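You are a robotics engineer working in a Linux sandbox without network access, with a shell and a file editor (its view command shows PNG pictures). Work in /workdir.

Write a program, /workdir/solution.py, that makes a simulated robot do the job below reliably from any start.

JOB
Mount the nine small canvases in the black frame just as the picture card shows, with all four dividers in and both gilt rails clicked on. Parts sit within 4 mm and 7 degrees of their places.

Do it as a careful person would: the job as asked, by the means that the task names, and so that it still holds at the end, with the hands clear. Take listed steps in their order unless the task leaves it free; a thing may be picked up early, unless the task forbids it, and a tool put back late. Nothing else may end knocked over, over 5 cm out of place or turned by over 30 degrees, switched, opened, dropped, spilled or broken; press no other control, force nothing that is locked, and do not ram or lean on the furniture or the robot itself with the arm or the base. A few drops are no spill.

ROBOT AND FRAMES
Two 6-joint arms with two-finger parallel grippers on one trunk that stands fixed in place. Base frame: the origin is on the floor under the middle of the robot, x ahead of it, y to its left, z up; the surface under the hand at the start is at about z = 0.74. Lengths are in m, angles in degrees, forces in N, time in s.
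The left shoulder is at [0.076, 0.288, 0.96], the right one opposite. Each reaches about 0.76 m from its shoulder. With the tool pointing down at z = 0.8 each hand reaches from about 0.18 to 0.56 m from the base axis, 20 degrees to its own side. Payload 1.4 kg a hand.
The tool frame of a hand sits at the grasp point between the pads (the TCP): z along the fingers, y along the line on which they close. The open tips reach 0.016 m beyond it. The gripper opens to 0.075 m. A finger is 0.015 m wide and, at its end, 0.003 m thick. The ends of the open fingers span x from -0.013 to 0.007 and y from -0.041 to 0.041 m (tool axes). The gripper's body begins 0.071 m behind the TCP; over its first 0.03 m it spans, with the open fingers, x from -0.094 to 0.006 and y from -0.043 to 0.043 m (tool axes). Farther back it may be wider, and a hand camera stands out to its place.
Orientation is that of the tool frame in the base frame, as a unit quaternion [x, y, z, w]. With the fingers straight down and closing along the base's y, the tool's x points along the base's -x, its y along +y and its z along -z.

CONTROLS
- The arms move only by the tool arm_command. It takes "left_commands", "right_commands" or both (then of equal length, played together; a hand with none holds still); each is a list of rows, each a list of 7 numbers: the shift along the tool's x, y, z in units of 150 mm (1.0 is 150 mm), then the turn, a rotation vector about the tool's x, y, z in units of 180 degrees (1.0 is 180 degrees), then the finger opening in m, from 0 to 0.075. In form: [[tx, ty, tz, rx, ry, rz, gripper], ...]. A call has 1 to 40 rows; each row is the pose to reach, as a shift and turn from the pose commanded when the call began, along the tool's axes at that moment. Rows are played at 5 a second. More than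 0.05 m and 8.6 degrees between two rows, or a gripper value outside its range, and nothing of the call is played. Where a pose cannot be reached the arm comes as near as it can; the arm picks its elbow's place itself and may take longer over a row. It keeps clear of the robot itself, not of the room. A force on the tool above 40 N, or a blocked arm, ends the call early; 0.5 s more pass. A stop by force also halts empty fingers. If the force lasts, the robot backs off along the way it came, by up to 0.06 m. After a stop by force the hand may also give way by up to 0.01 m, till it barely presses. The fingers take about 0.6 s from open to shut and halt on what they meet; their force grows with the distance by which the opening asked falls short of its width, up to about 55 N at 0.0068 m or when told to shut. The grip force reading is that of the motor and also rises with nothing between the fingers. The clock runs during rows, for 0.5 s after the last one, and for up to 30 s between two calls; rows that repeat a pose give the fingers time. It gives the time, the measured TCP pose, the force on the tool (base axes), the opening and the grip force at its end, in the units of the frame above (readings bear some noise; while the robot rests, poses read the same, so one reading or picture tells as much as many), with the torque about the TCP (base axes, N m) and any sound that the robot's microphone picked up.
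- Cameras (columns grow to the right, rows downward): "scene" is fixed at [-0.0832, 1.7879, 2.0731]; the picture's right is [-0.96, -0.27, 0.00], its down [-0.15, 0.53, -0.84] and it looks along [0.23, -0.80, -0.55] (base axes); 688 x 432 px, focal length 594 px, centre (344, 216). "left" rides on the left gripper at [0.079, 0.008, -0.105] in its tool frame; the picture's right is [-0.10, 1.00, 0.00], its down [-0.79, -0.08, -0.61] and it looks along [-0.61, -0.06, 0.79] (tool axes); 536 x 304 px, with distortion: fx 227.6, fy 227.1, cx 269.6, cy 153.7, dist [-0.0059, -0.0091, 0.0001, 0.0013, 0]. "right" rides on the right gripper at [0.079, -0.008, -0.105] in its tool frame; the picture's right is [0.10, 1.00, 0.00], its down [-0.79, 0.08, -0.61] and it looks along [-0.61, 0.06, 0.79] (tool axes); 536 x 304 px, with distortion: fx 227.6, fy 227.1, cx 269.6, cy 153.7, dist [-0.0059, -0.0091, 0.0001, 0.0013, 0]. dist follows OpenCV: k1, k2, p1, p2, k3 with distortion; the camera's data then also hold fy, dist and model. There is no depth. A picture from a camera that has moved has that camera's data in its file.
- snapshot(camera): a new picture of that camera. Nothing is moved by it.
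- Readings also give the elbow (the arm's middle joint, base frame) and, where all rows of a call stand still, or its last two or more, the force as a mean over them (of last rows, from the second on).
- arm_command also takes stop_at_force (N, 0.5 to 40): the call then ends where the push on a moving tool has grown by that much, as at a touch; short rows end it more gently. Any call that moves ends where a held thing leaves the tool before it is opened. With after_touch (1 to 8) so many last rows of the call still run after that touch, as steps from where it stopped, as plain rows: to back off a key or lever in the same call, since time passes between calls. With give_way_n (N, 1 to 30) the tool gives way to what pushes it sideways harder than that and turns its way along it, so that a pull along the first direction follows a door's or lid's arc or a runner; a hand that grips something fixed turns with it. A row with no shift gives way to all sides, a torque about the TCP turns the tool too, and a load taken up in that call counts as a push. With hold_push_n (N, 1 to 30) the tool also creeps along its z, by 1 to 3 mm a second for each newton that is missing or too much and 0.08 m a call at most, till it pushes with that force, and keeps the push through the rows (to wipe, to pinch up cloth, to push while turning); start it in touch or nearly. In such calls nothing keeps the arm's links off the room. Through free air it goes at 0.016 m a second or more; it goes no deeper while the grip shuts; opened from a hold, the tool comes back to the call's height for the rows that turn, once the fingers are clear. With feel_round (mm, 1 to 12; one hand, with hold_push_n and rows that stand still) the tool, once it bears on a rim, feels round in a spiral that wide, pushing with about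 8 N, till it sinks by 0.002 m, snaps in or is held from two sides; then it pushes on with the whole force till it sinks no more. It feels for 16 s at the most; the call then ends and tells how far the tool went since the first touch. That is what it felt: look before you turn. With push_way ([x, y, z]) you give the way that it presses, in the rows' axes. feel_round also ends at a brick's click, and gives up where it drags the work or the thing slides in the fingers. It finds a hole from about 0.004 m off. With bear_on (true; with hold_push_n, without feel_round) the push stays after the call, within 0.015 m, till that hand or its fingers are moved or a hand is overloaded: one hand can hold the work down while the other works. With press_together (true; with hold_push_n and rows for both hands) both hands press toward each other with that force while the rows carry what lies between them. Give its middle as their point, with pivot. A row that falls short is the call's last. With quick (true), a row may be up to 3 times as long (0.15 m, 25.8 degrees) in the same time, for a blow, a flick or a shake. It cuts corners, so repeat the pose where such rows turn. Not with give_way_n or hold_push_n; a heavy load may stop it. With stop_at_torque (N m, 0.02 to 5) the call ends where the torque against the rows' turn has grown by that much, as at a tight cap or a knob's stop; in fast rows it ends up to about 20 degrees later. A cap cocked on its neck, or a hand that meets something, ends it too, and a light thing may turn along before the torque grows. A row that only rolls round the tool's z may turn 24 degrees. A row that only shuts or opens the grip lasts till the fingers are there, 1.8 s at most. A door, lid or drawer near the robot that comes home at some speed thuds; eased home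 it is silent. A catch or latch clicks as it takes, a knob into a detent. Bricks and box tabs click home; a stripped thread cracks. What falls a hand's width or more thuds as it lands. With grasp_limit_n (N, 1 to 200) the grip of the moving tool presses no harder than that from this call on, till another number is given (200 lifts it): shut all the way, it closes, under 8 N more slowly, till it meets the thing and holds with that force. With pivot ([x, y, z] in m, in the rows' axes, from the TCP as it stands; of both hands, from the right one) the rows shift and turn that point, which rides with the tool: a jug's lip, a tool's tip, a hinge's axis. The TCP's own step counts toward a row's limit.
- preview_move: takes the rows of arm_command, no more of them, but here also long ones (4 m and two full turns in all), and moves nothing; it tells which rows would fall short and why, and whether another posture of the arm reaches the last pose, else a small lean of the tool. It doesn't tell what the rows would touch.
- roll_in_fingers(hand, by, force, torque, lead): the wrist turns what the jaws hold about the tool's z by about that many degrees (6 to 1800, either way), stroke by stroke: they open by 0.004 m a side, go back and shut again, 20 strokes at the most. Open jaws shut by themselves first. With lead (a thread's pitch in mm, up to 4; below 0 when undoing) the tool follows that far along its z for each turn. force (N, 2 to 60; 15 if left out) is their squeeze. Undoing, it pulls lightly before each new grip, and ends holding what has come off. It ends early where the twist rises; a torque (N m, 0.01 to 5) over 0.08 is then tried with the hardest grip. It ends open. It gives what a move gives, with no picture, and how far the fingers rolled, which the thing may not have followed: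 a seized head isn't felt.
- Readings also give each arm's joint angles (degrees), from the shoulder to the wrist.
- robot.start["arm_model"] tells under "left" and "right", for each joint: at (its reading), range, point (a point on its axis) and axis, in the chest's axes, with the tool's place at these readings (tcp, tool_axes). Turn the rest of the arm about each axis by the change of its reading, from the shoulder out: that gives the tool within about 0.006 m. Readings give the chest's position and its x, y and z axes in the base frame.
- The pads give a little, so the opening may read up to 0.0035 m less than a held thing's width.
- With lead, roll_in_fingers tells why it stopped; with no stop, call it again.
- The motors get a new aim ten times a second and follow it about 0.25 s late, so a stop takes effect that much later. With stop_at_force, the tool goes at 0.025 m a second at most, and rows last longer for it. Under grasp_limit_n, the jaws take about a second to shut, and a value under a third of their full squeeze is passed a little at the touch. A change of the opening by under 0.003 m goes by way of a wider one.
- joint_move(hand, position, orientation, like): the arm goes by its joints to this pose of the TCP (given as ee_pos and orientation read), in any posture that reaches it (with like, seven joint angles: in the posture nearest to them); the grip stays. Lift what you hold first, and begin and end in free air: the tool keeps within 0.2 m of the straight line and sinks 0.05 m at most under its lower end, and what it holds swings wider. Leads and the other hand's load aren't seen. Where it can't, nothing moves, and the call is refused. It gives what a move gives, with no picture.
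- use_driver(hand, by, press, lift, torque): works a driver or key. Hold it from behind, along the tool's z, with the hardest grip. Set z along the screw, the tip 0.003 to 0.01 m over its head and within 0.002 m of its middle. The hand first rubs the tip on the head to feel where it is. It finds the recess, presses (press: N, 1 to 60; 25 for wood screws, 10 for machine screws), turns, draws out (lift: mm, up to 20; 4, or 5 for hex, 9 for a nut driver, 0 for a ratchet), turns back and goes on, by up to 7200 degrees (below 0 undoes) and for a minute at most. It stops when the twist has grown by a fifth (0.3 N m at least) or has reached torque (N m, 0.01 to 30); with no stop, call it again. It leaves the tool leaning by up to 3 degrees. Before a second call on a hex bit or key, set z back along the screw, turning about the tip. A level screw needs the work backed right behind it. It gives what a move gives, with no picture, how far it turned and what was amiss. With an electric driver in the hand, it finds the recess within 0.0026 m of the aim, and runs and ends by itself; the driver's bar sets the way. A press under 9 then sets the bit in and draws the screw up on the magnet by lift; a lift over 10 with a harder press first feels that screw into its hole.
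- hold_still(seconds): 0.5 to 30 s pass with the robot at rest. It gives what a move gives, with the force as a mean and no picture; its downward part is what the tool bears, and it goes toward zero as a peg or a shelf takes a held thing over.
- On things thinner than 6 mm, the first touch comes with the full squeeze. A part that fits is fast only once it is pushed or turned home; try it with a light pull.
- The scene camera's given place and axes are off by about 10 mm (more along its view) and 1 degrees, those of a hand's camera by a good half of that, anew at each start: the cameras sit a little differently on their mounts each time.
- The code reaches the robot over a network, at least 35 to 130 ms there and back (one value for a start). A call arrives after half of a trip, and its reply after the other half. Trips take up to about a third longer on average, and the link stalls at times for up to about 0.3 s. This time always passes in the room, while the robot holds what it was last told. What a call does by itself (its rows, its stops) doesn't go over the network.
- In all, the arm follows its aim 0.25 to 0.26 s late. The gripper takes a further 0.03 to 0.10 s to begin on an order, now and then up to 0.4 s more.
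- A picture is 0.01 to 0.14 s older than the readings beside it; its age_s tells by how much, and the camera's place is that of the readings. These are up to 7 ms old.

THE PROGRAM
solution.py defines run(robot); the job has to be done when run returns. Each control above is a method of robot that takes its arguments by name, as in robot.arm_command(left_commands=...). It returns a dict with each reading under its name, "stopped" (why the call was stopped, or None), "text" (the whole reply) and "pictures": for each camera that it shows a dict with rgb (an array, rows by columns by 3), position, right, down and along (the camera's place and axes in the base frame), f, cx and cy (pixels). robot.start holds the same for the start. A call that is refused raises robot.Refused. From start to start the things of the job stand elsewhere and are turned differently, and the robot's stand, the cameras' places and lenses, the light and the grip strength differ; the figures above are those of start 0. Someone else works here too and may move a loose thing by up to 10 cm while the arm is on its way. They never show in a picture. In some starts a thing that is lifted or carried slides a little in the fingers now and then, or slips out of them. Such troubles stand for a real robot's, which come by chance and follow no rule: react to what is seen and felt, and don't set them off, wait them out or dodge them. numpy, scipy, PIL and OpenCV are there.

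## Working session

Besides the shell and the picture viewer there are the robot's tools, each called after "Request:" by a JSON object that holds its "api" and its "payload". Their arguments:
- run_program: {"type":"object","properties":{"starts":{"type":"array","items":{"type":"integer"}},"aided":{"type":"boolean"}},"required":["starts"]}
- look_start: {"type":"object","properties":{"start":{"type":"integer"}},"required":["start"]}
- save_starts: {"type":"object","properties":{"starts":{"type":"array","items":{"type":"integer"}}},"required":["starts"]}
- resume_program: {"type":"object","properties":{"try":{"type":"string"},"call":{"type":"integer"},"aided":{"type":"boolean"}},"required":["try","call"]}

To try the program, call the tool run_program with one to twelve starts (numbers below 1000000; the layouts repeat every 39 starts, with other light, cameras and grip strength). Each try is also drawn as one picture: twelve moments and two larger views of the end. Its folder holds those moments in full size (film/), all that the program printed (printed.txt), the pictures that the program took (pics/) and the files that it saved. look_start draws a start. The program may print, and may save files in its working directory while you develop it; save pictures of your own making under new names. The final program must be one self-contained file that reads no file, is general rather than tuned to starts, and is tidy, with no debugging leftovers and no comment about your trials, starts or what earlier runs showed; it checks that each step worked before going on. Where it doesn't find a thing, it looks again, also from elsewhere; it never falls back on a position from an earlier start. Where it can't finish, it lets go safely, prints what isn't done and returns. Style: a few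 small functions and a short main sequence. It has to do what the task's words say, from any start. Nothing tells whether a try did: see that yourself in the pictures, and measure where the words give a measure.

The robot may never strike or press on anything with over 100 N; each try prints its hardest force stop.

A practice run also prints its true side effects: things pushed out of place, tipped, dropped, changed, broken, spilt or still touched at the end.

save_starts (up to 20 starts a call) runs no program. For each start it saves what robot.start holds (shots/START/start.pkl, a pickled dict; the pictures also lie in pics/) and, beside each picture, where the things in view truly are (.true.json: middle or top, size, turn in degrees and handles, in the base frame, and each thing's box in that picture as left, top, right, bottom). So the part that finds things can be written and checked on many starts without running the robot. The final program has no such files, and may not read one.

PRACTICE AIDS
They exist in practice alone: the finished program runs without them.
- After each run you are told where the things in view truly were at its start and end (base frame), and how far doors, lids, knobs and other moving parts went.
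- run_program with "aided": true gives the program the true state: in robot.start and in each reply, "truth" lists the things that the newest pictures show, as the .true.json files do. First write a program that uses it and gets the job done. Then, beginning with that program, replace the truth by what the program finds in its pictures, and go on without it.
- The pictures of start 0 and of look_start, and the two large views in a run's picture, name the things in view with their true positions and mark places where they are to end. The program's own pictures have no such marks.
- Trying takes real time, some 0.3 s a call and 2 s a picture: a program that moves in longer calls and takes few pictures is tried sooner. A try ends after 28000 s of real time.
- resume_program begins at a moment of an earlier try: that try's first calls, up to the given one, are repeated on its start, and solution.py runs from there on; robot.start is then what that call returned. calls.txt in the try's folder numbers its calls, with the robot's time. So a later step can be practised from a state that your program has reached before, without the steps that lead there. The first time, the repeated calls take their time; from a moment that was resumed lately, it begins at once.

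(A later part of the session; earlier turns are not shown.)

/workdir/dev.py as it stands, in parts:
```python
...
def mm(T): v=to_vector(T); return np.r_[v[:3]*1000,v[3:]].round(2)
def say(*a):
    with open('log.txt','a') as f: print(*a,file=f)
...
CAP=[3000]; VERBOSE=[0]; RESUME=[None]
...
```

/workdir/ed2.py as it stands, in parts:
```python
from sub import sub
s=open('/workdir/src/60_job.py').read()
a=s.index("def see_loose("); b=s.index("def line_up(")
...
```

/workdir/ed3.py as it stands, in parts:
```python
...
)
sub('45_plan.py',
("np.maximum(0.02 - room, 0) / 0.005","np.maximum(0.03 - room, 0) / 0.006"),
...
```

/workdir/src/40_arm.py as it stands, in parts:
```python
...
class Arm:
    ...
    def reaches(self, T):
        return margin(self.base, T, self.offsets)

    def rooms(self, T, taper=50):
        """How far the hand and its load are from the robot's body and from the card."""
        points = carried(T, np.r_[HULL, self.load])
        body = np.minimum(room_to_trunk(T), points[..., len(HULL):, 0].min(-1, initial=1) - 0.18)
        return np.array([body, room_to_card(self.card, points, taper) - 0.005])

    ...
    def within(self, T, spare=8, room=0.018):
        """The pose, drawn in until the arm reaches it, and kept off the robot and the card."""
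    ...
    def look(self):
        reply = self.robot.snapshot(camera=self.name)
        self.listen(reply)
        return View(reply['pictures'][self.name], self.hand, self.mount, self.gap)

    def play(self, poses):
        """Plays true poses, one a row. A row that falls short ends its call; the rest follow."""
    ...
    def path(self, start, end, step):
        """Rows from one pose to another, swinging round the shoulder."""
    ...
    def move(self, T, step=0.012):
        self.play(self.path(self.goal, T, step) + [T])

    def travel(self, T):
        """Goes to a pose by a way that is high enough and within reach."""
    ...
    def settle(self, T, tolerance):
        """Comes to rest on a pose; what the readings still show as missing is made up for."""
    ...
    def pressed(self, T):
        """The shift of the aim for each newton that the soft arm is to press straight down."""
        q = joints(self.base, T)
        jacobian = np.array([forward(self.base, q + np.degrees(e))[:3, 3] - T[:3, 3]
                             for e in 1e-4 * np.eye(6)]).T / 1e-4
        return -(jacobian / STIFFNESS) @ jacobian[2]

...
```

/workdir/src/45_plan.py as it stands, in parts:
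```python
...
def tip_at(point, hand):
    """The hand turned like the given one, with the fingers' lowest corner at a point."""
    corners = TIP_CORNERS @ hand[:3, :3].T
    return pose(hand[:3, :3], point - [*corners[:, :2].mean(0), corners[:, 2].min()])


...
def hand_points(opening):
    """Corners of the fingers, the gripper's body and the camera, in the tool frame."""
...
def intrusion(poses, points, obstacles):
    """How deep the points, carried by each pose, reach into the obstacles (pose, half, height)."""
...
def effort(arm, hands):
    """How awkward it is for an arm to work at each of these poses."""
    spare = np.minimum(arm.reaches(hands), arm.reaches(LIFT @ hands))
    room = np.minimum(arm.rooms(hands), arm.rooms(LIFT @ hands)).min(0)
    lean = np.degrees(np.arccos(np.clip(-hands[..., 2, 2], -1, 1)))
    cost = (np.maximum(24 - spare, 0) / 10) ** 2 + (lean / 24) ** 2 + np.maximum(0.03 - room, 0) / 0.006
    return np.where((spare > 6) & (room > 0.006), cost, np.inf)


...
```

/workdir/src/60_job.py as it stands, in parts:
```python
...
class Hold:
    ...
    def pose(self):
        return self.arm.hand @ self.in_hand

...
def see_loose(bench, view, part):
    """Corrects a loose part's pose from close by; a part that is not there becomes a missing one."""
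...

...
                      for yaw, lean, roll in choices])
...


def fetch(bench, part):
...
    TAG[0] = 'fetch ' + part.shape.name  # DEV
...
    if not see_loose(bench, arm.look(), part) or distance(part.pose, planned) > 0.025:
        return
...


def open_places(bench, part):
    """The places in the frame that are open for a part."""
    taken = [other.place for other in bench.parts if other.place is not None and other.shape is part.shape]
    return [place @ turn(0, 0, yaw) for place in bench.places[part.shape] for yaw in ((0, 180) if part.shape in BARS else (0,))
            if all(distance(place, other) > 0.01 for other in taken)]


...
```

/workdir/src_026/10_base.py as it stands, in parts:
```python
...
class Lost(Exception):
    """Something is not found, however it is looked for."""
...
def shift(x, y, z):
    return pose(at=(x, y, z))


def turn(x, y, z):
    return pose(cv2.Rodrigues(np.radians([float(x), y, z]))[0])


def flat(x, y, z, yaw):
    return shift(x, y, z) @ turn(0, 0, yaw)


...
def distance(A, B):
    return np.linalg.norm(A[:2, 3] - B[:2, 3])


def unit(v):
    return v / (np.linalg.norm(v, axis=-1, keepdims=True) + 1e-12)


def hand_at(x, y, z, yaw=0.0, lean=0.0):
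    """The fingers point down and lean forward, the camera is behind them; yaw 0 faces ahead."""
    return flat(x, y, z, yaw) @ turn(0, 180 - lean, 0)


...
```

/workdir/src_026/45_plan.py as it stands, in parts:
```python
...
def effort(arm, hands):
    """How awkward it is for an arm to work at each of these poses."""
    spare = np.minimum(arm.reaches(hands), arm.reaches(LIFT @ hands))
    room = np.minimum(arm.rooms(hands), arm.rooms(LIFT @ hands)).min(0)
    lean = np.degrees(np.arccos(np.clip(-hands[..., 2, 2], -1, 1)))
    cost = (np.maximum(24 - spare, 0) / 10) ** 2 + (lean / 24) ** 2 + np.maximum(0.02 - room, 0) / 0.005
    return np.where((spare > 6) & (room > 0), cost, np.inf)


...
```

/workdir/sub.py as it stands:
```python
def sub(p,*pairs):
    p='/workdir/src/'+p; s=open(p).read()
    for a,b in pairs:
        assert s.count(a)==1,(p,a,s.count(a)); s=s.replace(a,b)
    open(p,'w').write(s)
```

Request:
{"api": "resume_program", "payload": {"try": "026_start3", "call": 449, "aided": true}}

```text
start 3: the program ran to its end; ended at 1050 s after 49 calls; force stops 0; side effects: none; picture: runs/031_start3/film.png
truly, at the start (base frame, m): floater frame middle [0.538, -0.135, 0.751], turned -90.0 degrees; short divider middle [0.518, 0.161, 0.757], turned -96.0 degrees; long divider middle [0.513, 0.117, 0.757], turned -96.0 degrees; short divider middle [0.509, 0.073, 0.757], turned -96.0 degrees; long divider middle [0.505, 0.029, 0.757], turned -96.0 degrees; moon canvas middle [0.542, -0.386, 0.751], turned 94.0 degrees; cloud canvas middle [0.448, -0.37, 0.751], turned -33.0 degrees; bird canvas middle [0.395, -0.524, 0.751], turned 69.0 degrees; mountain canvas middle [0.718, -0.571, 0.751], turned -134.0 degrees; sun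 canvas middle [0.503, -0.494, 0.751], turned -105.0 degrees; barn canvas middle [0.56, -0.309, 0.751], turned 125.0 degrees; lake canvas middle [0.602, -0.47, 0.751], turned -1.0 degrees; tree canvas middle [0.752, -0.354, 0.751], turned -67.0 degrees; field canvas middle [0.795, -0.458, 0.751], turned -36.0 degrees; gilt rail middle [0.476, 0.223, 0.747], turned -96.0 degrees; gilt rail middle [0.509, 0.341, 0.747], turned -104.0 degrees
truly, at the end (base frame, m): floater frame middle [0.384, -0.153, 0.751], turned -89.0 degrees; short divider middle [0.385, -0.186, 0.751], turned 91.0 degrees; long divider middle [0.417, -0.152, 0.751], turned -179.0 degrees; short divider middle [0.384, -0.12, 0.751], turned -89.0 degrees; long divider middle [0.351, -0.154, 0.751], turned -179.0 degrees; moon canvas middle [0.448, -0.086, 0.757], turned -89.0 degrees; cloud canvas middle [0.45, -0.152, 0.757], turned -89.0 degrees; bird canvas middle [0.451, -0.217, 0.757], turned -89.0 degrees; mountain canvas middle [0.684, -0.555, 0.751], turned -136.0 degrees; sun canvas middle [0.383, -0.153, 0.757], turned -89.0 degrees; barn canvas middle [0.384, -0.22, 0.757], turned -89.0 degrees; tree canvas middle [0.673, -0.346, 0.751], turned -67.0 degrees; field canvas middle [0.795, -0.458, 0.751], turned -36.0 degrees; gilt rail middle [0.476, 0.223, 0.747], turned -96.0 degrees; gilt rail middle [0.509, 0.341, 0.747], turned -104.0 degrees; picture card middle [0.819, -0.063, 0.873], turned -93.0 degrees
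```

```bash
cd /workdir && grep -v "settle\|anchor" runs/031_start3/log.txt | cut -c1-150
```

```text
DRAG tree 60 0.036 1.5 100 r 0.710 reach 10 give -3.45145193506217 -10.132316635333328
  q 0.85
   over hand r 0 z 11.4 canvas r 0 z 0 yaw -67 tilt 0 F [2.3, -0.3, -0.6] n 1
   0 hand r 2 z 5.0 canvas r 2 z 1 yaw -67 tilt 2 F [-0.9, 0.4, 2.8] n 2
   1 hand r -6 z 4.8 canvas r -5 z 0 yaw -67 tilt 0 F [4.8, 0.4, 0.2] n 3
   2 hand r -16 z 4.8 canvas r -15 z 0 yaw -67 tilt 0 F [3.7, 0.3, 1.4] n 4
   3 hand r -26 z 4.8 canvas r -24 z 0 yaw -67 tilt 0 F [3.2, 0.9, 0.2] n 5
   4 hand r -35 z 4.6 canvas r -34 z 0 yaw -67 tilt 0 F [3.2, -0.7, 0.1] n 6
   end hand r -40 z 41.5 canvas r -40 z 0 yaw -67 tilt 0 F [3.5, -0.5, -0.7] n 7
DRAG mount 70 0.031 1.5 100 r 0.725 reach 9 give -3.161028236475575 -10.593787024036919
  q 0.67
   over hand r 1 z 9.3 canvas r 0 z 0 yaw -134 tilt 0 F [-4.2, 2.1, 1.7] n 9
   0 hand r 1 z 2.5 canvas r 1 z 0 yaw -134 tilt 0 F [-0.6, 0.4, 2.8] n 10
   1 hand r -8 z 3.2 canvas r -6 z 1 yaw -134 tilt 3 F [3.3, -1.4, -0.5] n 11
   2 hand r -18 z 3.2 canvas r -16 z 1 yaw -135 tilt 3 F [3.0, -0.7, -0.7] n 12
   3 hand r -28 z 2.7 canvas r -25 z 1 yaw -135 tilt 2 F [2.9, -2.0, 0.0] n 13
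   4 hand r -37 z 3.4 canvas r -34 z 1 yaw -136 tilt 2 F [8.1, -3.9, -3.0] n 14
   end hand r -40 z 42.0 canvas r -38 z 0 yaw -136 tilt 0 F [2.8, -1.5, -1.4] n 15
DRAG tree 45 0.038 1.5 100 r 0.664 reach 14 give -3.580532709544494 -8.699708394801895
  q 0.82
   over hand r 0 z 13.0 canvas r 0 z 0 yaw -67 tilt 0 F [0.2, -0.1, 0.2] n 17
   0 hand r 4 z 4.6 canvas r 3 z 3 yaw -68 tilt 6 F [0.7, 0.4, 2.6] n 18
   1 hand r -2 z 5.3 canvas r -2 z 0 yaw -68 tilt 0 F [-0.4, 0.1, 0.2] n 19
   2 hand r -13 z 5.0 canvas r -12 z 0 yaw -68 tilt 0 F [2.9, -2.3, 0.6] n 20
   3 hand r -24 z 4.9 canvas r -22 z 0 yaw -68 tilt 0 F [1.9, 0.0, 0.8] n 21
   4 hand r -33 z 4.7 canvas r -32 z 0 yaw -68 tilt 0 F [3.2, -0.6, 0.1] n 22
   end hand r -42 z 37.8 canvas r -39 z 0 yaw -67 tilt 0 F [2.4, -0.3, -1.8] n 23
```

```bash
cd /workdir && python3 - <<'E'
import re
p='src/60_job.py'; s=open(p).read()
a=s.index('def fetch(bench, part):'); b=s.index('def open_places(')
new='''def hook_pose(bench, arm, part):
    """The shut fingers lying over a canvas's far edge, as steeply as the arm's reach allows."""
    out = unit((part.pose[:3, 3] - arm.base) * [1, 1, 0])
    beyond = part.shape.half[0] / np.abs(out @ part.pose[:3, :2]).max() + 0.009
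    tip = part.pose[:3, 3] + beyond * out + (0, 0, part.shape.height - 0.003)
    bearing = np.degrees(np.arctan2(out[1], out[0]))
    choices = np.array(list(itertools.product(range(-20, 21, 10), range(30, 70, 3), (95, -95))))
    hands = np.array([tip_at(tip, hand_at(0, 0, 0, bearing + yaw, lean) @ turn(0, 0, roll))
                      for yaw, lean, roll in choices])
    obstacles = bench.obstacles(part) + [(flat(0, 0, BENCH, 0), 9, 0.01)]
    cost = (np.maximum(14 - arm.reaches(hands), 0) + np.abs(choices) @ (0.1, 0.05, 0)
            + 100 * (intrusion(hands, hand_points(0)[-12:], obstacles) > 0)
            + 500 * np.maximum(0.01 - arm.rooms(hands)[1], 0))
    say('   fetch', mm(part.pose), cost.min(), choices[cost.argmin()], arm.reaches(hands[cost.argmin()]), arm.rooms(hands[cost.argmin()]))  # DEV
    return arm.within(hands[cost.argmin()], 1, 0), shift(*-0.05 * out)


def fetch(bench, part):
    """Draws a canvas that is too far to grasp a little nearer."""
    TAG[0] = 'fetch ' + part.shape.name  # DEV
    arm = bench.use(min(bench.arms, key=lambda arm: np.linalg.norm(part.pose[:3, 3] - arm.base)))
    arm.opening, planned = 0, part.pose
    arm.travel(arm.within(LIFT @ hook_pose(bench, arm, part)[0], 4))
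    if not see_loose(bench, arm.look(), part) or distance(part.pose, planned) > 0.025:
        return
    hand, pull = hook_pose(bench, arm, part)
    if distance(hand, part.pose) < 0.01:
        raise Lost(f'the {part.shape.name} lies out of reach')
    arm.settle(shift(0, 0, 0.012) @ hand, 0.003)
    press = shift(*1.5 * arm.pressed(pull @ hand))
    arm.play(arm.path(arm.goal, press @ hand, 0.006) + arm.path(press @ hand, press @ pull @ hand, 0.005))
    arm.move(LIFT @ pull @ hand)
    part.pose = pull @ part.pose


'''
s=s[:a]+new+s[b:]; open(p,'w').write(s)
E
cat > solution.py <<'E'
exec(open('/workdir/dev.py').read())
RESUME[0]='026_start3/state_449.pkl'
CAP[0]=1500
E
```

```text
(no output)
```

Request:
{"api": "resume_program", "payload": {"try": "026_start3", "call": 449, "aided": true}}

```text
start 3: the program ran to its end; ended at 1513 s after 209 calls; force stops 0; side effects: none; picture: runs/032_start3/film.png
truly, at the start (base frame, m): floater frame middle [0.538, -0.135, 0.751], turned -90.0 degrees; short divider middle [0.518, 0.161, 0.757], turned -96.0 degrees; long divider middle [0.513, 0.117, 0.757], turned -96.0 degrees; short divider middle [0.509, 0.073, 0.757], turned -96.0 degrees; long divider middle [0.505, 0.029, 0.757], turned -96.0 degrees; moon canvas middle [0.542, -0.386, 0.751], turned 94.0 degrees; cloud canvas middle [0.448, -0.37, 0.751], turned -33.0 degrees; bird canvas middle [0.395, -0.524, 0.751], turned 69.0 degrees; mountain canvas middle [0.718, -0.571, 0.751], turned -134.0 degrees; sun canvas middle [0.503, -0.494, 0.751], turned -105.0 degrees; barn canvas middle [0.56, -0.309, 0.751], turned 125.0 degrees; lake canvas middle [0.602, -0.47, 0.751], turned -1.0 degrees; tree canvas middle [0.752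, -0.354, 0.751], turned -67.0 degrees; field canvas middle [0.795, -0.458, 0.751], turned -36.0 degrees; gilt rail middle [0.476, 0.223, 0.747], turned -96.0 degrees; gilt rail middle [0.509, 0.341, 0.747], turned -104.0 degrees
truly, at the end (base frame, m): floater frame middle [0.384, -0.153, 0.751], turned -89.0 degrees; long divider middle [0.417, -0.152, 0.751], turned -179.0 degrees; long divider middle [0.35, -0.154, 0.751], turned -179.0 degrees; moon canvas middle [0.448, -0.086, 0.757], turned -89.0 degrees; cloud canvas middle [0.449, -0.152, 0.757], turned -89.0 degrees; bird canvas middle [0.45, -0.217, 0.757], turned -89.0 degrees; mountain canvas middle [0.382, -0.089, 0.757], turned -89.0 degrees; sun canvas middle [0.383, -0.153, 0.757], turned -89.0 degrees; barn canvas middle [0.383, -0.22, 0.757], turned -89.0 degrees; tree canvas middle [0.317, -0.155, 0.757], turned -89.0 degrees; field canvas middle [0.795, -0.458, 0.751], turned -36.0 degrees; gilt rail middle [0.476, 0.223, 0.747], turned -96.0 degrees; gilt rail middle [0.509, 0.341, 0.747], turned -104.0 degrees; canvas ledge middle [0.459, 0.51, 0.749], turned -90.0 degrees; top clamp middle [0.547, 0.51, 0.752], turned -90.0 degrees; rimmed roller middle [0.51, -0.71, 0.767], turned -90.0 degrees
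Stopped: dev time cap
Not mounted: field canvas, gilt rail, gilt rail
```

```bash
cd /workdir && grep -v "settle\|anchor\|   frame\|CHECK" runs/032_start3/log.txt | cut -c1-150
```

```text
991 PLAN tree canvas inf left side -0 lean 26 [ 762. -352.  733.  -66.] [ 319. -146.  747.  -89.] True 
   fetch [ 762.28 -352.09  733.11    0.28    0.09  -66.25] 4.700071919469638 [ 10  60 -95] 13.928459813181362 [0.37 0.01]
    loose 0.74 [-4.96 -3.4   7.5   0.76 -0.17 -0.64] [ 0.59 -0.08  0.2   0.04] T(3 -7 -1 tilt 0/1) n 0
   fetch [ 757.15 -348.95  740.62    0.85   -0.5   -66.89] 3.3000000000000003 [ 0 66 95] 17.513623422096487 [0.36 0.04]
1022 PLAN tree canvas 9.4 right side 90 lean 40 [ 707. -345.  741.  -67.] [ 335. -460.  740. -179.] False 
    loose 0.82 [-2.32  4.15 -0.95 -0.36 -0.34 -1.36] [1.1  0.4  0.62 0.41] T(1 -7 0 tilt 0/1) n 1
    at 0.63 [ 0.09  1.19  1.78 -0.19 -0.72 -0.08] T(3 -8 -0 tilt 0/1) n 2
    gap 48.8
    held 0.71 [ 0.43 -0.56  0.27 -0.66  1.34 -0.13] T(-10 -2 -3 tilt 1/1) n 3
   set down [ 0.96  0.55  0.78  0.5  -0.47  0.04]
1050 PLAN tree canvas 0.0 right side 90 lean 0 [ 334. -461.  740. -179.] [ 319. -146.  747.  -89.] True 
    loose 0.81 [ 0.23 -0.93 -1.25  0.94 -0.28  1.12] [0.93 0.28 0.51 0.25] T(1 4 1 tilt 0/1) n 4
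    at 0.78 [-0.88 -0.46 -0.53 -0.37 -1.15 -0.21] T(1 4 1 tilt 0/1) n 5
    gap 49.1
    held 0.86 [ 0.17 -0.24 -0.39 -0.41 -0.   -0.08] T(4 -2 1 tilt 0/1) n 6
    held 0.80 [-0.3  -0.02  0.27  0.13  0.6  -0.02] T(-3 -8 2 tilt 1/1) n 7
   line up 0 [-0.92 -0.09 34.07 -0.81  0.08 -0.19]
    held 0.57 [-0.5  -0.31  0.53 -0.04  0.5   0.07] T(-2 -7 1 tilt 0/1) n 8
   line up 1 [-0.55  0.67  0.52 -0.35  0.14  0.52]
    held 0.54 [-0.22 -0.06  0.09  0.03  0.33  0.01] T(-3 -7 1 tilt 1/1) n 9
   line up 2 [ 0.5  -0.96 -0.21 -0.27 -0.11 -0.13]
    held 0.54 [ 0.1   0.05  0.   -0.   -0.16  0.05] T(-3 -7 1 tilt 1/0) n 10
   line up 3 [ 0.65 -0.86 -0.8  -0.11 -0.09  0.05]
   stroke 0 [-0.32 -0.47 -0.53  0.06 -0.2   0.16] [] TRUE(-0 -1 z 0..1 yaw 0) n 11
   sits tree canvas [0.84 0.95] [0.86 0.42 0.62 0.42] apart 1.54 off [ 0.2 -0.8 -0.   0.1 -0.8 -0.1] TRUE(-0 -0 z 0..0 yaw 0) n 13
1131 PLAN mountain canvas inf left side -0 lean 26 [ 726. -568.  737. -135.] [385. -78. 747. -89.] True 
   fetch [ 726.06 -567.72  736.77    0.2    -0.14 -134.57] 9.661429318913044 [ 10  69 -95] 8.788570681086956 [0.34 9.73]
    loose 0.75 [ 1.79 -2.5   4.86  0.31  0.5   1.06] [ 0.66 -1.14 -1.14 -0.8 ] T(6 -1 -2 tilt 0/1) n 14
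   fetch [ 723.01 -567.23  741.62    0.93   -0.25 -133.5 ] 4.45 [ 10  69 -95] 14.666760544701042 [0.34 9.71]
1150 PLAN mountain canvas inf left side -0 lean 26 [ 677. -548.  742. -134.] [385. -78. 747. -89.] True 
   fetch [ 676.78 -548.18  741.62    0.93   -0.25 -133.5 ] 2.25 [ 0 45 95] 14.142026784797324 [0.32 7.43]
    loose 0.74 [ 1.94  2.3  -0.19  0.73 -0.89 -0.53] [ 0.93 -0.47 -0.35 -0.95] T(5 -1 -1 tilt 0/1) n 15
   fetch [ 677.11 -551.17  741.43    0.27   -1.55 -134.03] 2.4000000000000004 [ 0 48 95] 18.64470689453215 [0.32 7.5 ]
1169 PLAN mountain canvas 7.7 right side 90 lean 40 [ 631. -532.  741. -134.] [ 335. -460.  740. -179.] False 
    loose 0.70 [-2.97  0.84  0.38 -0.27 -0.01  2.07] [ 1.11 -0.78 -0.75 -0.8 ] T(5 -2 -2 tilt 0/1) n 16
    at 0.56 [-0.62 -1.99 -1.66 -0.5  -0.8  -0.25] T(4 -1 -2 tilt 0/1) n 17
    gap 48.8
    held 0.62 [ 1.15 -0.44  0.65 -0.99  1.64  0.98] T(-2 -3 -2 tilt 2/2) n 18
   set down [ 0.39  0.28  0.69  0.26  0.06 -0.35]
1199 PLAN mountain canvas 0.0 right side 90 lean 0 [ 335. -460.  740. -179.] [385. -78. 747. -89.] True 
    loose 0.76 [ 0.61 -0.36  0.29  1.25 -0.02 -0.35] [ 1.1  -0.54 -0.16 -0.78] T(1 3 -0 tilt 0/1) n 19
    at 0.74 [ 0.62  1.54  0.92  0.16 -1.73  0.43] T(1 4 -0 tilt 0/2) n 20
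    gap 48.8
    held 0.87 [-0.61 -0.43 -1.96 -0.21  0.32  0.49] T(4 -2 0 tilt 0/1) n 21
    held 0.55 [-0.15  0.23  0.42 -0.01  0.24  0.06] T(-3 -8 1 tilt 1/1) n 22
   line up 0 [ 0.71 -1.8  30.85 -0.64 -0.29 -0.33]
    held 0.55 [-0.32 -0.08  0.25 -0.06  0.4   0.06] T(-3 -8 -0 tilt 1/1) n 23
   line up 1 [-0.28 -0.78  0.15 -0.44 -0.32  0.08]
    held 0.57 [ 0.15 -0.06  0.33 -0.11 -0.51 -0.05] T(-3 -8 0 tilt 0/1) n 24
   line up 2 [-0.35  0.19  1.92  0.56  0.04 -0.05]
   stroke 0 [ 0.11 -1.28 -0.6   0.35 -0.09  0.15] [] TRUE(2 -1 z 0..1 yaw 0) n 25
   sits mountain canvas [0.76 0.74] [ 0.95 -0.62 -0.55 -0.56] apart 1.53 off [ 1.3 -1.3  0.2  1.2 -1.4  0.2] TRUE(2 -1 z 0..0 yaw 0) n 27
1253 PLAN field canvas inf left side -0 lean 26 [ 807. -454.  738.  -35.] [ 321. -211.  746.  -89.] True 
   fetch [ 807.21 -453.7   738.05    0.15   -0.66  -34.54] 125.91906384595109 [ 0 30 95] -110.41906384595109 [0.48 2.71]
    loose 0.93 [-3.15 -5.83  2.95 -0.6  -0.24 -0.99] [ 1.14 -0.08 -0.2  -0.12] T(-4 -5 -1 tilt 0/1) n 28
   fetch [ 801.27 -456.71  740.93   -0.49   -0.72  -35.53] 125.91906384595109 [ 0 30 95] -110.41906384595109 [0.47 2.88]
1273 PLAN field canvas inf left side -0 lean 26 [ 752. -446.  741.  -36.] [ 321. -211.  746.  -89.] True 
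   fetch [ 752.44 -445.94  740.93   -0.49   -0.72  -35.53] 3.45 [  0  69 -95] 16.284072542489675 [0.36 3.27]
    loose -0.29 [-0.24 -2.45 -0.65  0.   -0.01  0.11] [-0.44 -0.67 -0.5  -0.75] T(42 17 -1 tilt 0/1) n 29
  found field canvas [ 804.25 -456.96  740.18   -0.34   -0.09  -35.84] 0.57 
1287 PLAN field canvas inf left side -0 lean 26 [ 804. -457.  740.  -36.] [ 321. -211.  746.  -89.] True 
   fetch [ 804.25 -456.96  740.18   -0.34   -0.09  -35.84] 125.91906384595109 [ 0 30 95] -110.41906384595109 [0.48 2.89]
    loose 0.92 [-2.45 -2.3   1.01 -0.36  0.03  0.03] [ 1.12 -0.09 -0.19 -0.11] T(-4 -4 -1 tilt 0/1) n 32
   fetch [ 800.91 -457.38  741.19   -0.67    0.06  -35.81] 125.91906384595109 [ 0 30 95] -110.41906384595109 [0.47 2.92]
1302 PLAN field canvas inf left side -0 lean 26 [ 752. -447.  741.  -36.] [ 321. -211.  746.  -89.] True 
   fetch [ 752.1  -446.56  741.19   -0.67    0.06  -35.81] 3.3087256088075665 [ 0 66 95] 13.991274391192434 [0.35 2.13]
    loose -0.42 [ 0.52  4.18  0.22 -0.01 -0.    0.43] [-0.57 -0.7  -0.63 -0.75] T(41 11 -1 tilt 0/1) n 33
  found field canvas [ 806.24 -454.49  739.52    0.23   -0.43  -35.09] 0.61 
1310 PLAN field canvas inf left side -0 lean 26 [ 806. -454.  740.  -35.] [ 321. -211.  746.  -89.] True 
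   fetch [ 806.24 -454.49  739.52    0.23   -0.43  -35.09] 125.91906384595109 [ 0 30 95] -110.41906384595109 [0.48 2.76]
    loose 0.92 [-3.64 -3.57  1.81 -0.52 -0.01 -0.5 ] [ 1.11 -0.09 -0.19 -0.11] T(-3 -6 -1 tilt 0/0) n 36
   fetch [ 801.2  -455.32  741.29   -0.28   -0.29  -35.59] 125.91906384595109 [ 0 30 95] -110.41906384595109 [0.47 2.81]
1334 PLAN field canvas inf left side -0 lean 26 [ 752. -445.  741.  -36.] [ 321. -211.  746.  -89.] True 
   fetch [ 752.35 -444.63  741.29   -0.28   -0.29  -35.59] 3.3000000000000003 [ 0 66 95] 14.228806889394988 [0.35 2.04]
    loose -0.44 [ 0.88  1.46  0.08  0.04 -0.   -2.15] [-0.59 -0.69 -0.63 -0.73] T(41 14 -2 tilt 0/0) n 37
  found field canvas [ 808.41 -454.37  736.97    0.12   -0.15  -34.49] 0.60 
1344 PLAN field canvas inf left side -0 lean 26 [ 808. -454.  737.  -34.] [ 321. -211.  746.  -89.] True 
   fetch [ 808.41 -454.37  736.97    0.12   -0.15  -34.49] 125.91906384595109 [ 0 30 95] -110.41906384595109 [0.48 2.74]
    loose 0.90 [-5.8  -3.63  4.38 -0.5   0.09 -1.04] [ 1.09 -0.09 -0.2  -0.12] T(-3 -7 -1 tilt 0/0) n 40
   fetch [ 801.57 -454.09  741.33   -0.33    0.09  -35.54] 125.91906384595109 [ 0 30 95] -110.41906384595109 [0.47 2.75]
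1363 PLAN field canvas inf left side -0 lean 26 [ 753. -443.  741.  -36.] [ 321. -211.  746.  -89.] True 
   fetch [ 752.71 -443.48  741.33   -0.33    0.09  -35.54] 3.3000000000000003 [ 0 66 95] 14.110020145315445 [0.35 1.99]
    loose -0.37 [ 0.78  2.31 -0.88 -0.    0.01  0.31] [-0.52 -0.66 -0.61 -0.8 ] T(42 10 -0 tilt 0/0) n 41
  found field canvas [ 808.21 -454.21  737.3     0.16   -0.46  -34.7 ] 0.59 
1373 PLAN field canvas inf left side -0 lean 26 [ 808. -454.  737.  -35.] [ 321. -211.  746.  -89.] True 
   fetch [ 808.21 -454.21  737.3     0.16   -0.46  -34.7 ] 125.91906384595109 [ 0 30 95] -110.41906384595109 [0.48 2.74]
    loose 0.89 [-4.51 -3.27  5.82 -0.5   0.21 -0.78] [ 1.09 -0.08 -0.18 -0.1 ] T(-4 -7 -3 tilt 0/0) n 44
   fetch [ 802.59 -454.32  743.08   -0.26   -0.11  -35.48] 125.91906384595109 [ 0 30 95] -110.41906384595109 [0.47 2.76]
1388 PLAN field canvas inf left side -0 lean 26 [ 754. -444.  743.  -35.] [ 321. -211.  746.  -89.] True 
   fetch [ 753.73 -443.71  743.08   -0.26   -0.11  -35.48] 3.45 [  0  69 -95] 15.942640471104404 [0.36 3.16]
    loose -0.09 [-1.85  3.57  2.84  0.02  0.03 -0.58] [-0.24 -0.68 -0.58 -0.65] T(44 9 -6 tilt 0/0) n 45
  found field canvas [ 806.27 -456.52  740.92    0.09   -0.69  -34.98] 0.64 
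1400 PLAN field canvas inf left side -0 lean 26 [ 806. -457.  741.  -35.] [ 321. -211.  746.  -89.] True 
   fetch [ 806.27 -456.52  740.92    0.09   -0.69  -34.98] 125.91906384595109 [ 0 30 95] -110.41906384595109 [0.48 2.86]
    loose 0.92 [-5.69 -0.47  0.21 -0.51 -0.25 -0.61] [ 1.15 -0.1  -0.18 -0.11] T(-2 -7 -1 tilt 0/1) n 47
   fetch [ 801.33 -453.65  741.07   -0.48   -0.77  -35.58] 125.91906384595109 [ 0 30 95] -110.41906384595109 [0.47 2.73]
1418 PLAN field canvas inf left side -0 lean 26 [ 752. -443.  741.  -36.] [ 321. -211.  746.  -89.] True 
   fetch [ 752.47 -443.06  741.07   -0.48   -0.77  -35.58] 3.3000000000000003 [ 0 66 95] 14.407978804135396 [0.35 1.97]
    loose -0.35 [-3.94 -0.14 -1.33  0.02  0.   -1.25] [-0.5  -0.66 -0.78 -0.85] T(47 14 -0 tilt 0/1) n 48
  found field canvas [ 807.24 -454.89  737.99    0.22   -0.39  -34.48] 0.62 
1428 PLAN field canvas inf left side -0 lean 26 [ 807. -455.  738.  -34.] [ 321. -211.  746.  -89.] True 
   fetch [ 807.24 -454.89  737.99    0.22   -0.39  -34.48] 125.91906384595109 [ 0 30 95] -110.41906384595109 [0.48 2.77]
    loose 0.92 [-4.96 -2.51  3.33 -0.55  0.14 -0.88] [ 1.09 -0.1  -0.2  -0.13] T(-3 -7 -1 tilt 0/0) n 51
   fetch [ 801.71 -454.15  741.27   -0.27   -0.09  -35.37] 125.91906384595109 [ 0 30 95] -110.41906384595109 [0.47 2.76]
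1444 PLAN field canvas inf left side -0 lean 26 [ 753. -444.  741.  -35.] [ 321. -211.  746.  -89.] True 
   fetch [ 752.85 -443.54  741.27   -0.27   -0.09  -35.37] 3.342128707298247 [  0  66 -95] 13.957871292701753 [0.37 3.18]
    loose -0.24 [ 1.4  -0.46  0.14  0.01 -0.01 -0.25] [-0.39 -0.61 -0.44 -0.64] T(41 13 -1 tilt 0/0) n 52
  found field canvas [ 805.69 -456.28  740.22    0.17   -0.58  -34.77] 0.58 
1455 PLAN field canvas inf left side -0 lean 26 [ 806. -456.  740.  -35.] [ 321. -211.  746.  -89.] True 
   fetch [ 805.69 -456.28  740.22    0.17   -0.58  -34.77] 125.91906384595109 [ 0 30 95] -110.41906384595109 [0.48 2.85]
    loose 0.94 [-4.97 -0.82  0.77 -0.54 -0.38 -0.85] [ 1.15 -0.1  -0.19 -0.12] T(-3 -7 -1 tilt 0/1) n 54
   fetch [ 801.13 -454.12  740.94   -0.46   -0.78  -35.62] 125.91906384595109 [ 0 30 95] -110.41906384595109 [0.47 2.76]
1470 PLAN field canvas inf left side -0 lean 26 [ 752. -444.  741.  -36.] [ 321. -211.  746.  -89.] True 
   fetch [ 752.27 -443.5   740.94   -0.46   -0.78  -35.62] 3.3000000000000003 [ 0 66 95] 14.497259220950383 [0.35 1.99]
    loose -0.30 [-2.75  0.68 -2.14  0.03  0.01 -1.42] [-0.45 -0.61 -0.75 -0.82] T(46 14 1 tilt 0/1) n 55
  found field canvas [ 805.68 -454.11  739.36    0.1    -0.5   -34.91] 0.59 
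1479 PLAN field canvas inf left side -0 lean 26 [ 806. -454.  739.  -35.] [ 321. -211.  746.  -89.] True 
   fetch [ 805.68 -454.11  739.36    0.1    -0.5   -34.91] 125.91906384595109 [ 0 30 95] -110.41906384595109 [0.48 2.74]
    loose 0.93 [-2.19 -3.61  2.51 -0.49 -0.08 -0.6 ] [ 1.13 -0.1  -0.19 -0.11] T(-4 -6 -2 tilt 0/1) n 58
   fetch [ 801.8  -455.81  741.84   -0.4    -0.43  -35.51] 125.91906384595109 [ 0 30 95] -110.41906384595109 [0.47 2.84]
1497 PLAN field canvas inf left side -0 lean 26 [ 753. -445.  742.  -36.] [ 321. -211.  746.  -89.] True 
   fetch [ 752.96 -445.1   741.84   -0.4    -0.43  -35.51] 3.45 [  0  69 -95] 16.151958317626438 [0.36 3.23]
    loose -0.20 [-0.54  0.09 -0.45  0.    0.01 -1.2 ] [-0.35 -0.61 -0.48 -0.67] T(42 15 -2 tilt 0/1) n 59
END cpu 20 calls 658
```

```bash
cd /workdir && python3 - <<'E'
from sub import sub
sub('45_plan.py',("(room > 0.006), cost","(room > 0), cost"))
sub('60_job.py',
("""    choices = np.array(list(itertools.product(range(-20, 21, 10), range(30, 70, 3), (95, -95))))
    hands = np.array([tip_at(tip, hand_at(0, 0, 0, bearing + yaw, lean) @ turn(0, 0, roll))
                      for yaw, lean, roll in choices])
""","""    choices = np.array(list(itertools.product(range(-20, 21, 10), range(30, 70, 3), (95, -95),
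                                              (0, 0.003, 0.006, 0.02, 0.05))))
    hands = np.array([tip_at(tip - short * out, hand_at(0, 0, 0, bearing + yaw, lean) @ turn(0, 0, roll))
                      for yaw, lean, roll, short in choices])
"""),
("(0.1, 0.05, 0)","(0.1, 0.05, 0, 1500)"),
("return arm.within(hands[cost.argmin()], 1, 0), shift(*-0.05 * out)","return hands[cost.argmin()], shift(*-0.05 * out)"),
("if distance(hand, part.pose) < 0.01:","if distance(hand, part.pose) < 0.022:"))
E
cat >> build.py <<'E'
full=''.join(open(f).read() for f in sorted(glob.glob('/workdir/src/[0-9]*.py')))
dev=''.join(l for l in open('/workdir/dev.py') if not l.startswith('for _f in'))
open('/workdir/full.py','w').write(full+'\n\n'+dev)
E
python3 build.py && cp full.py solution.py && python3 t34.py 7 22
```

```text
1726 lines; longest 141 over 100: 133
7 F 0.34 -0.04 178 >0.36,-0.04 c0 L0 L0 L0 L0 R13R0 R13R0 R0 R10 R0 R0 R0 R0 R20R0 L0 L0R8  19 4.2
22 F 0.41 -0.14 -91 R8 L24 R0 R16 R13 R13 R13 R0 R10 R0 R0 fR30R0 R20 L8 L0R16  17 3.8
```

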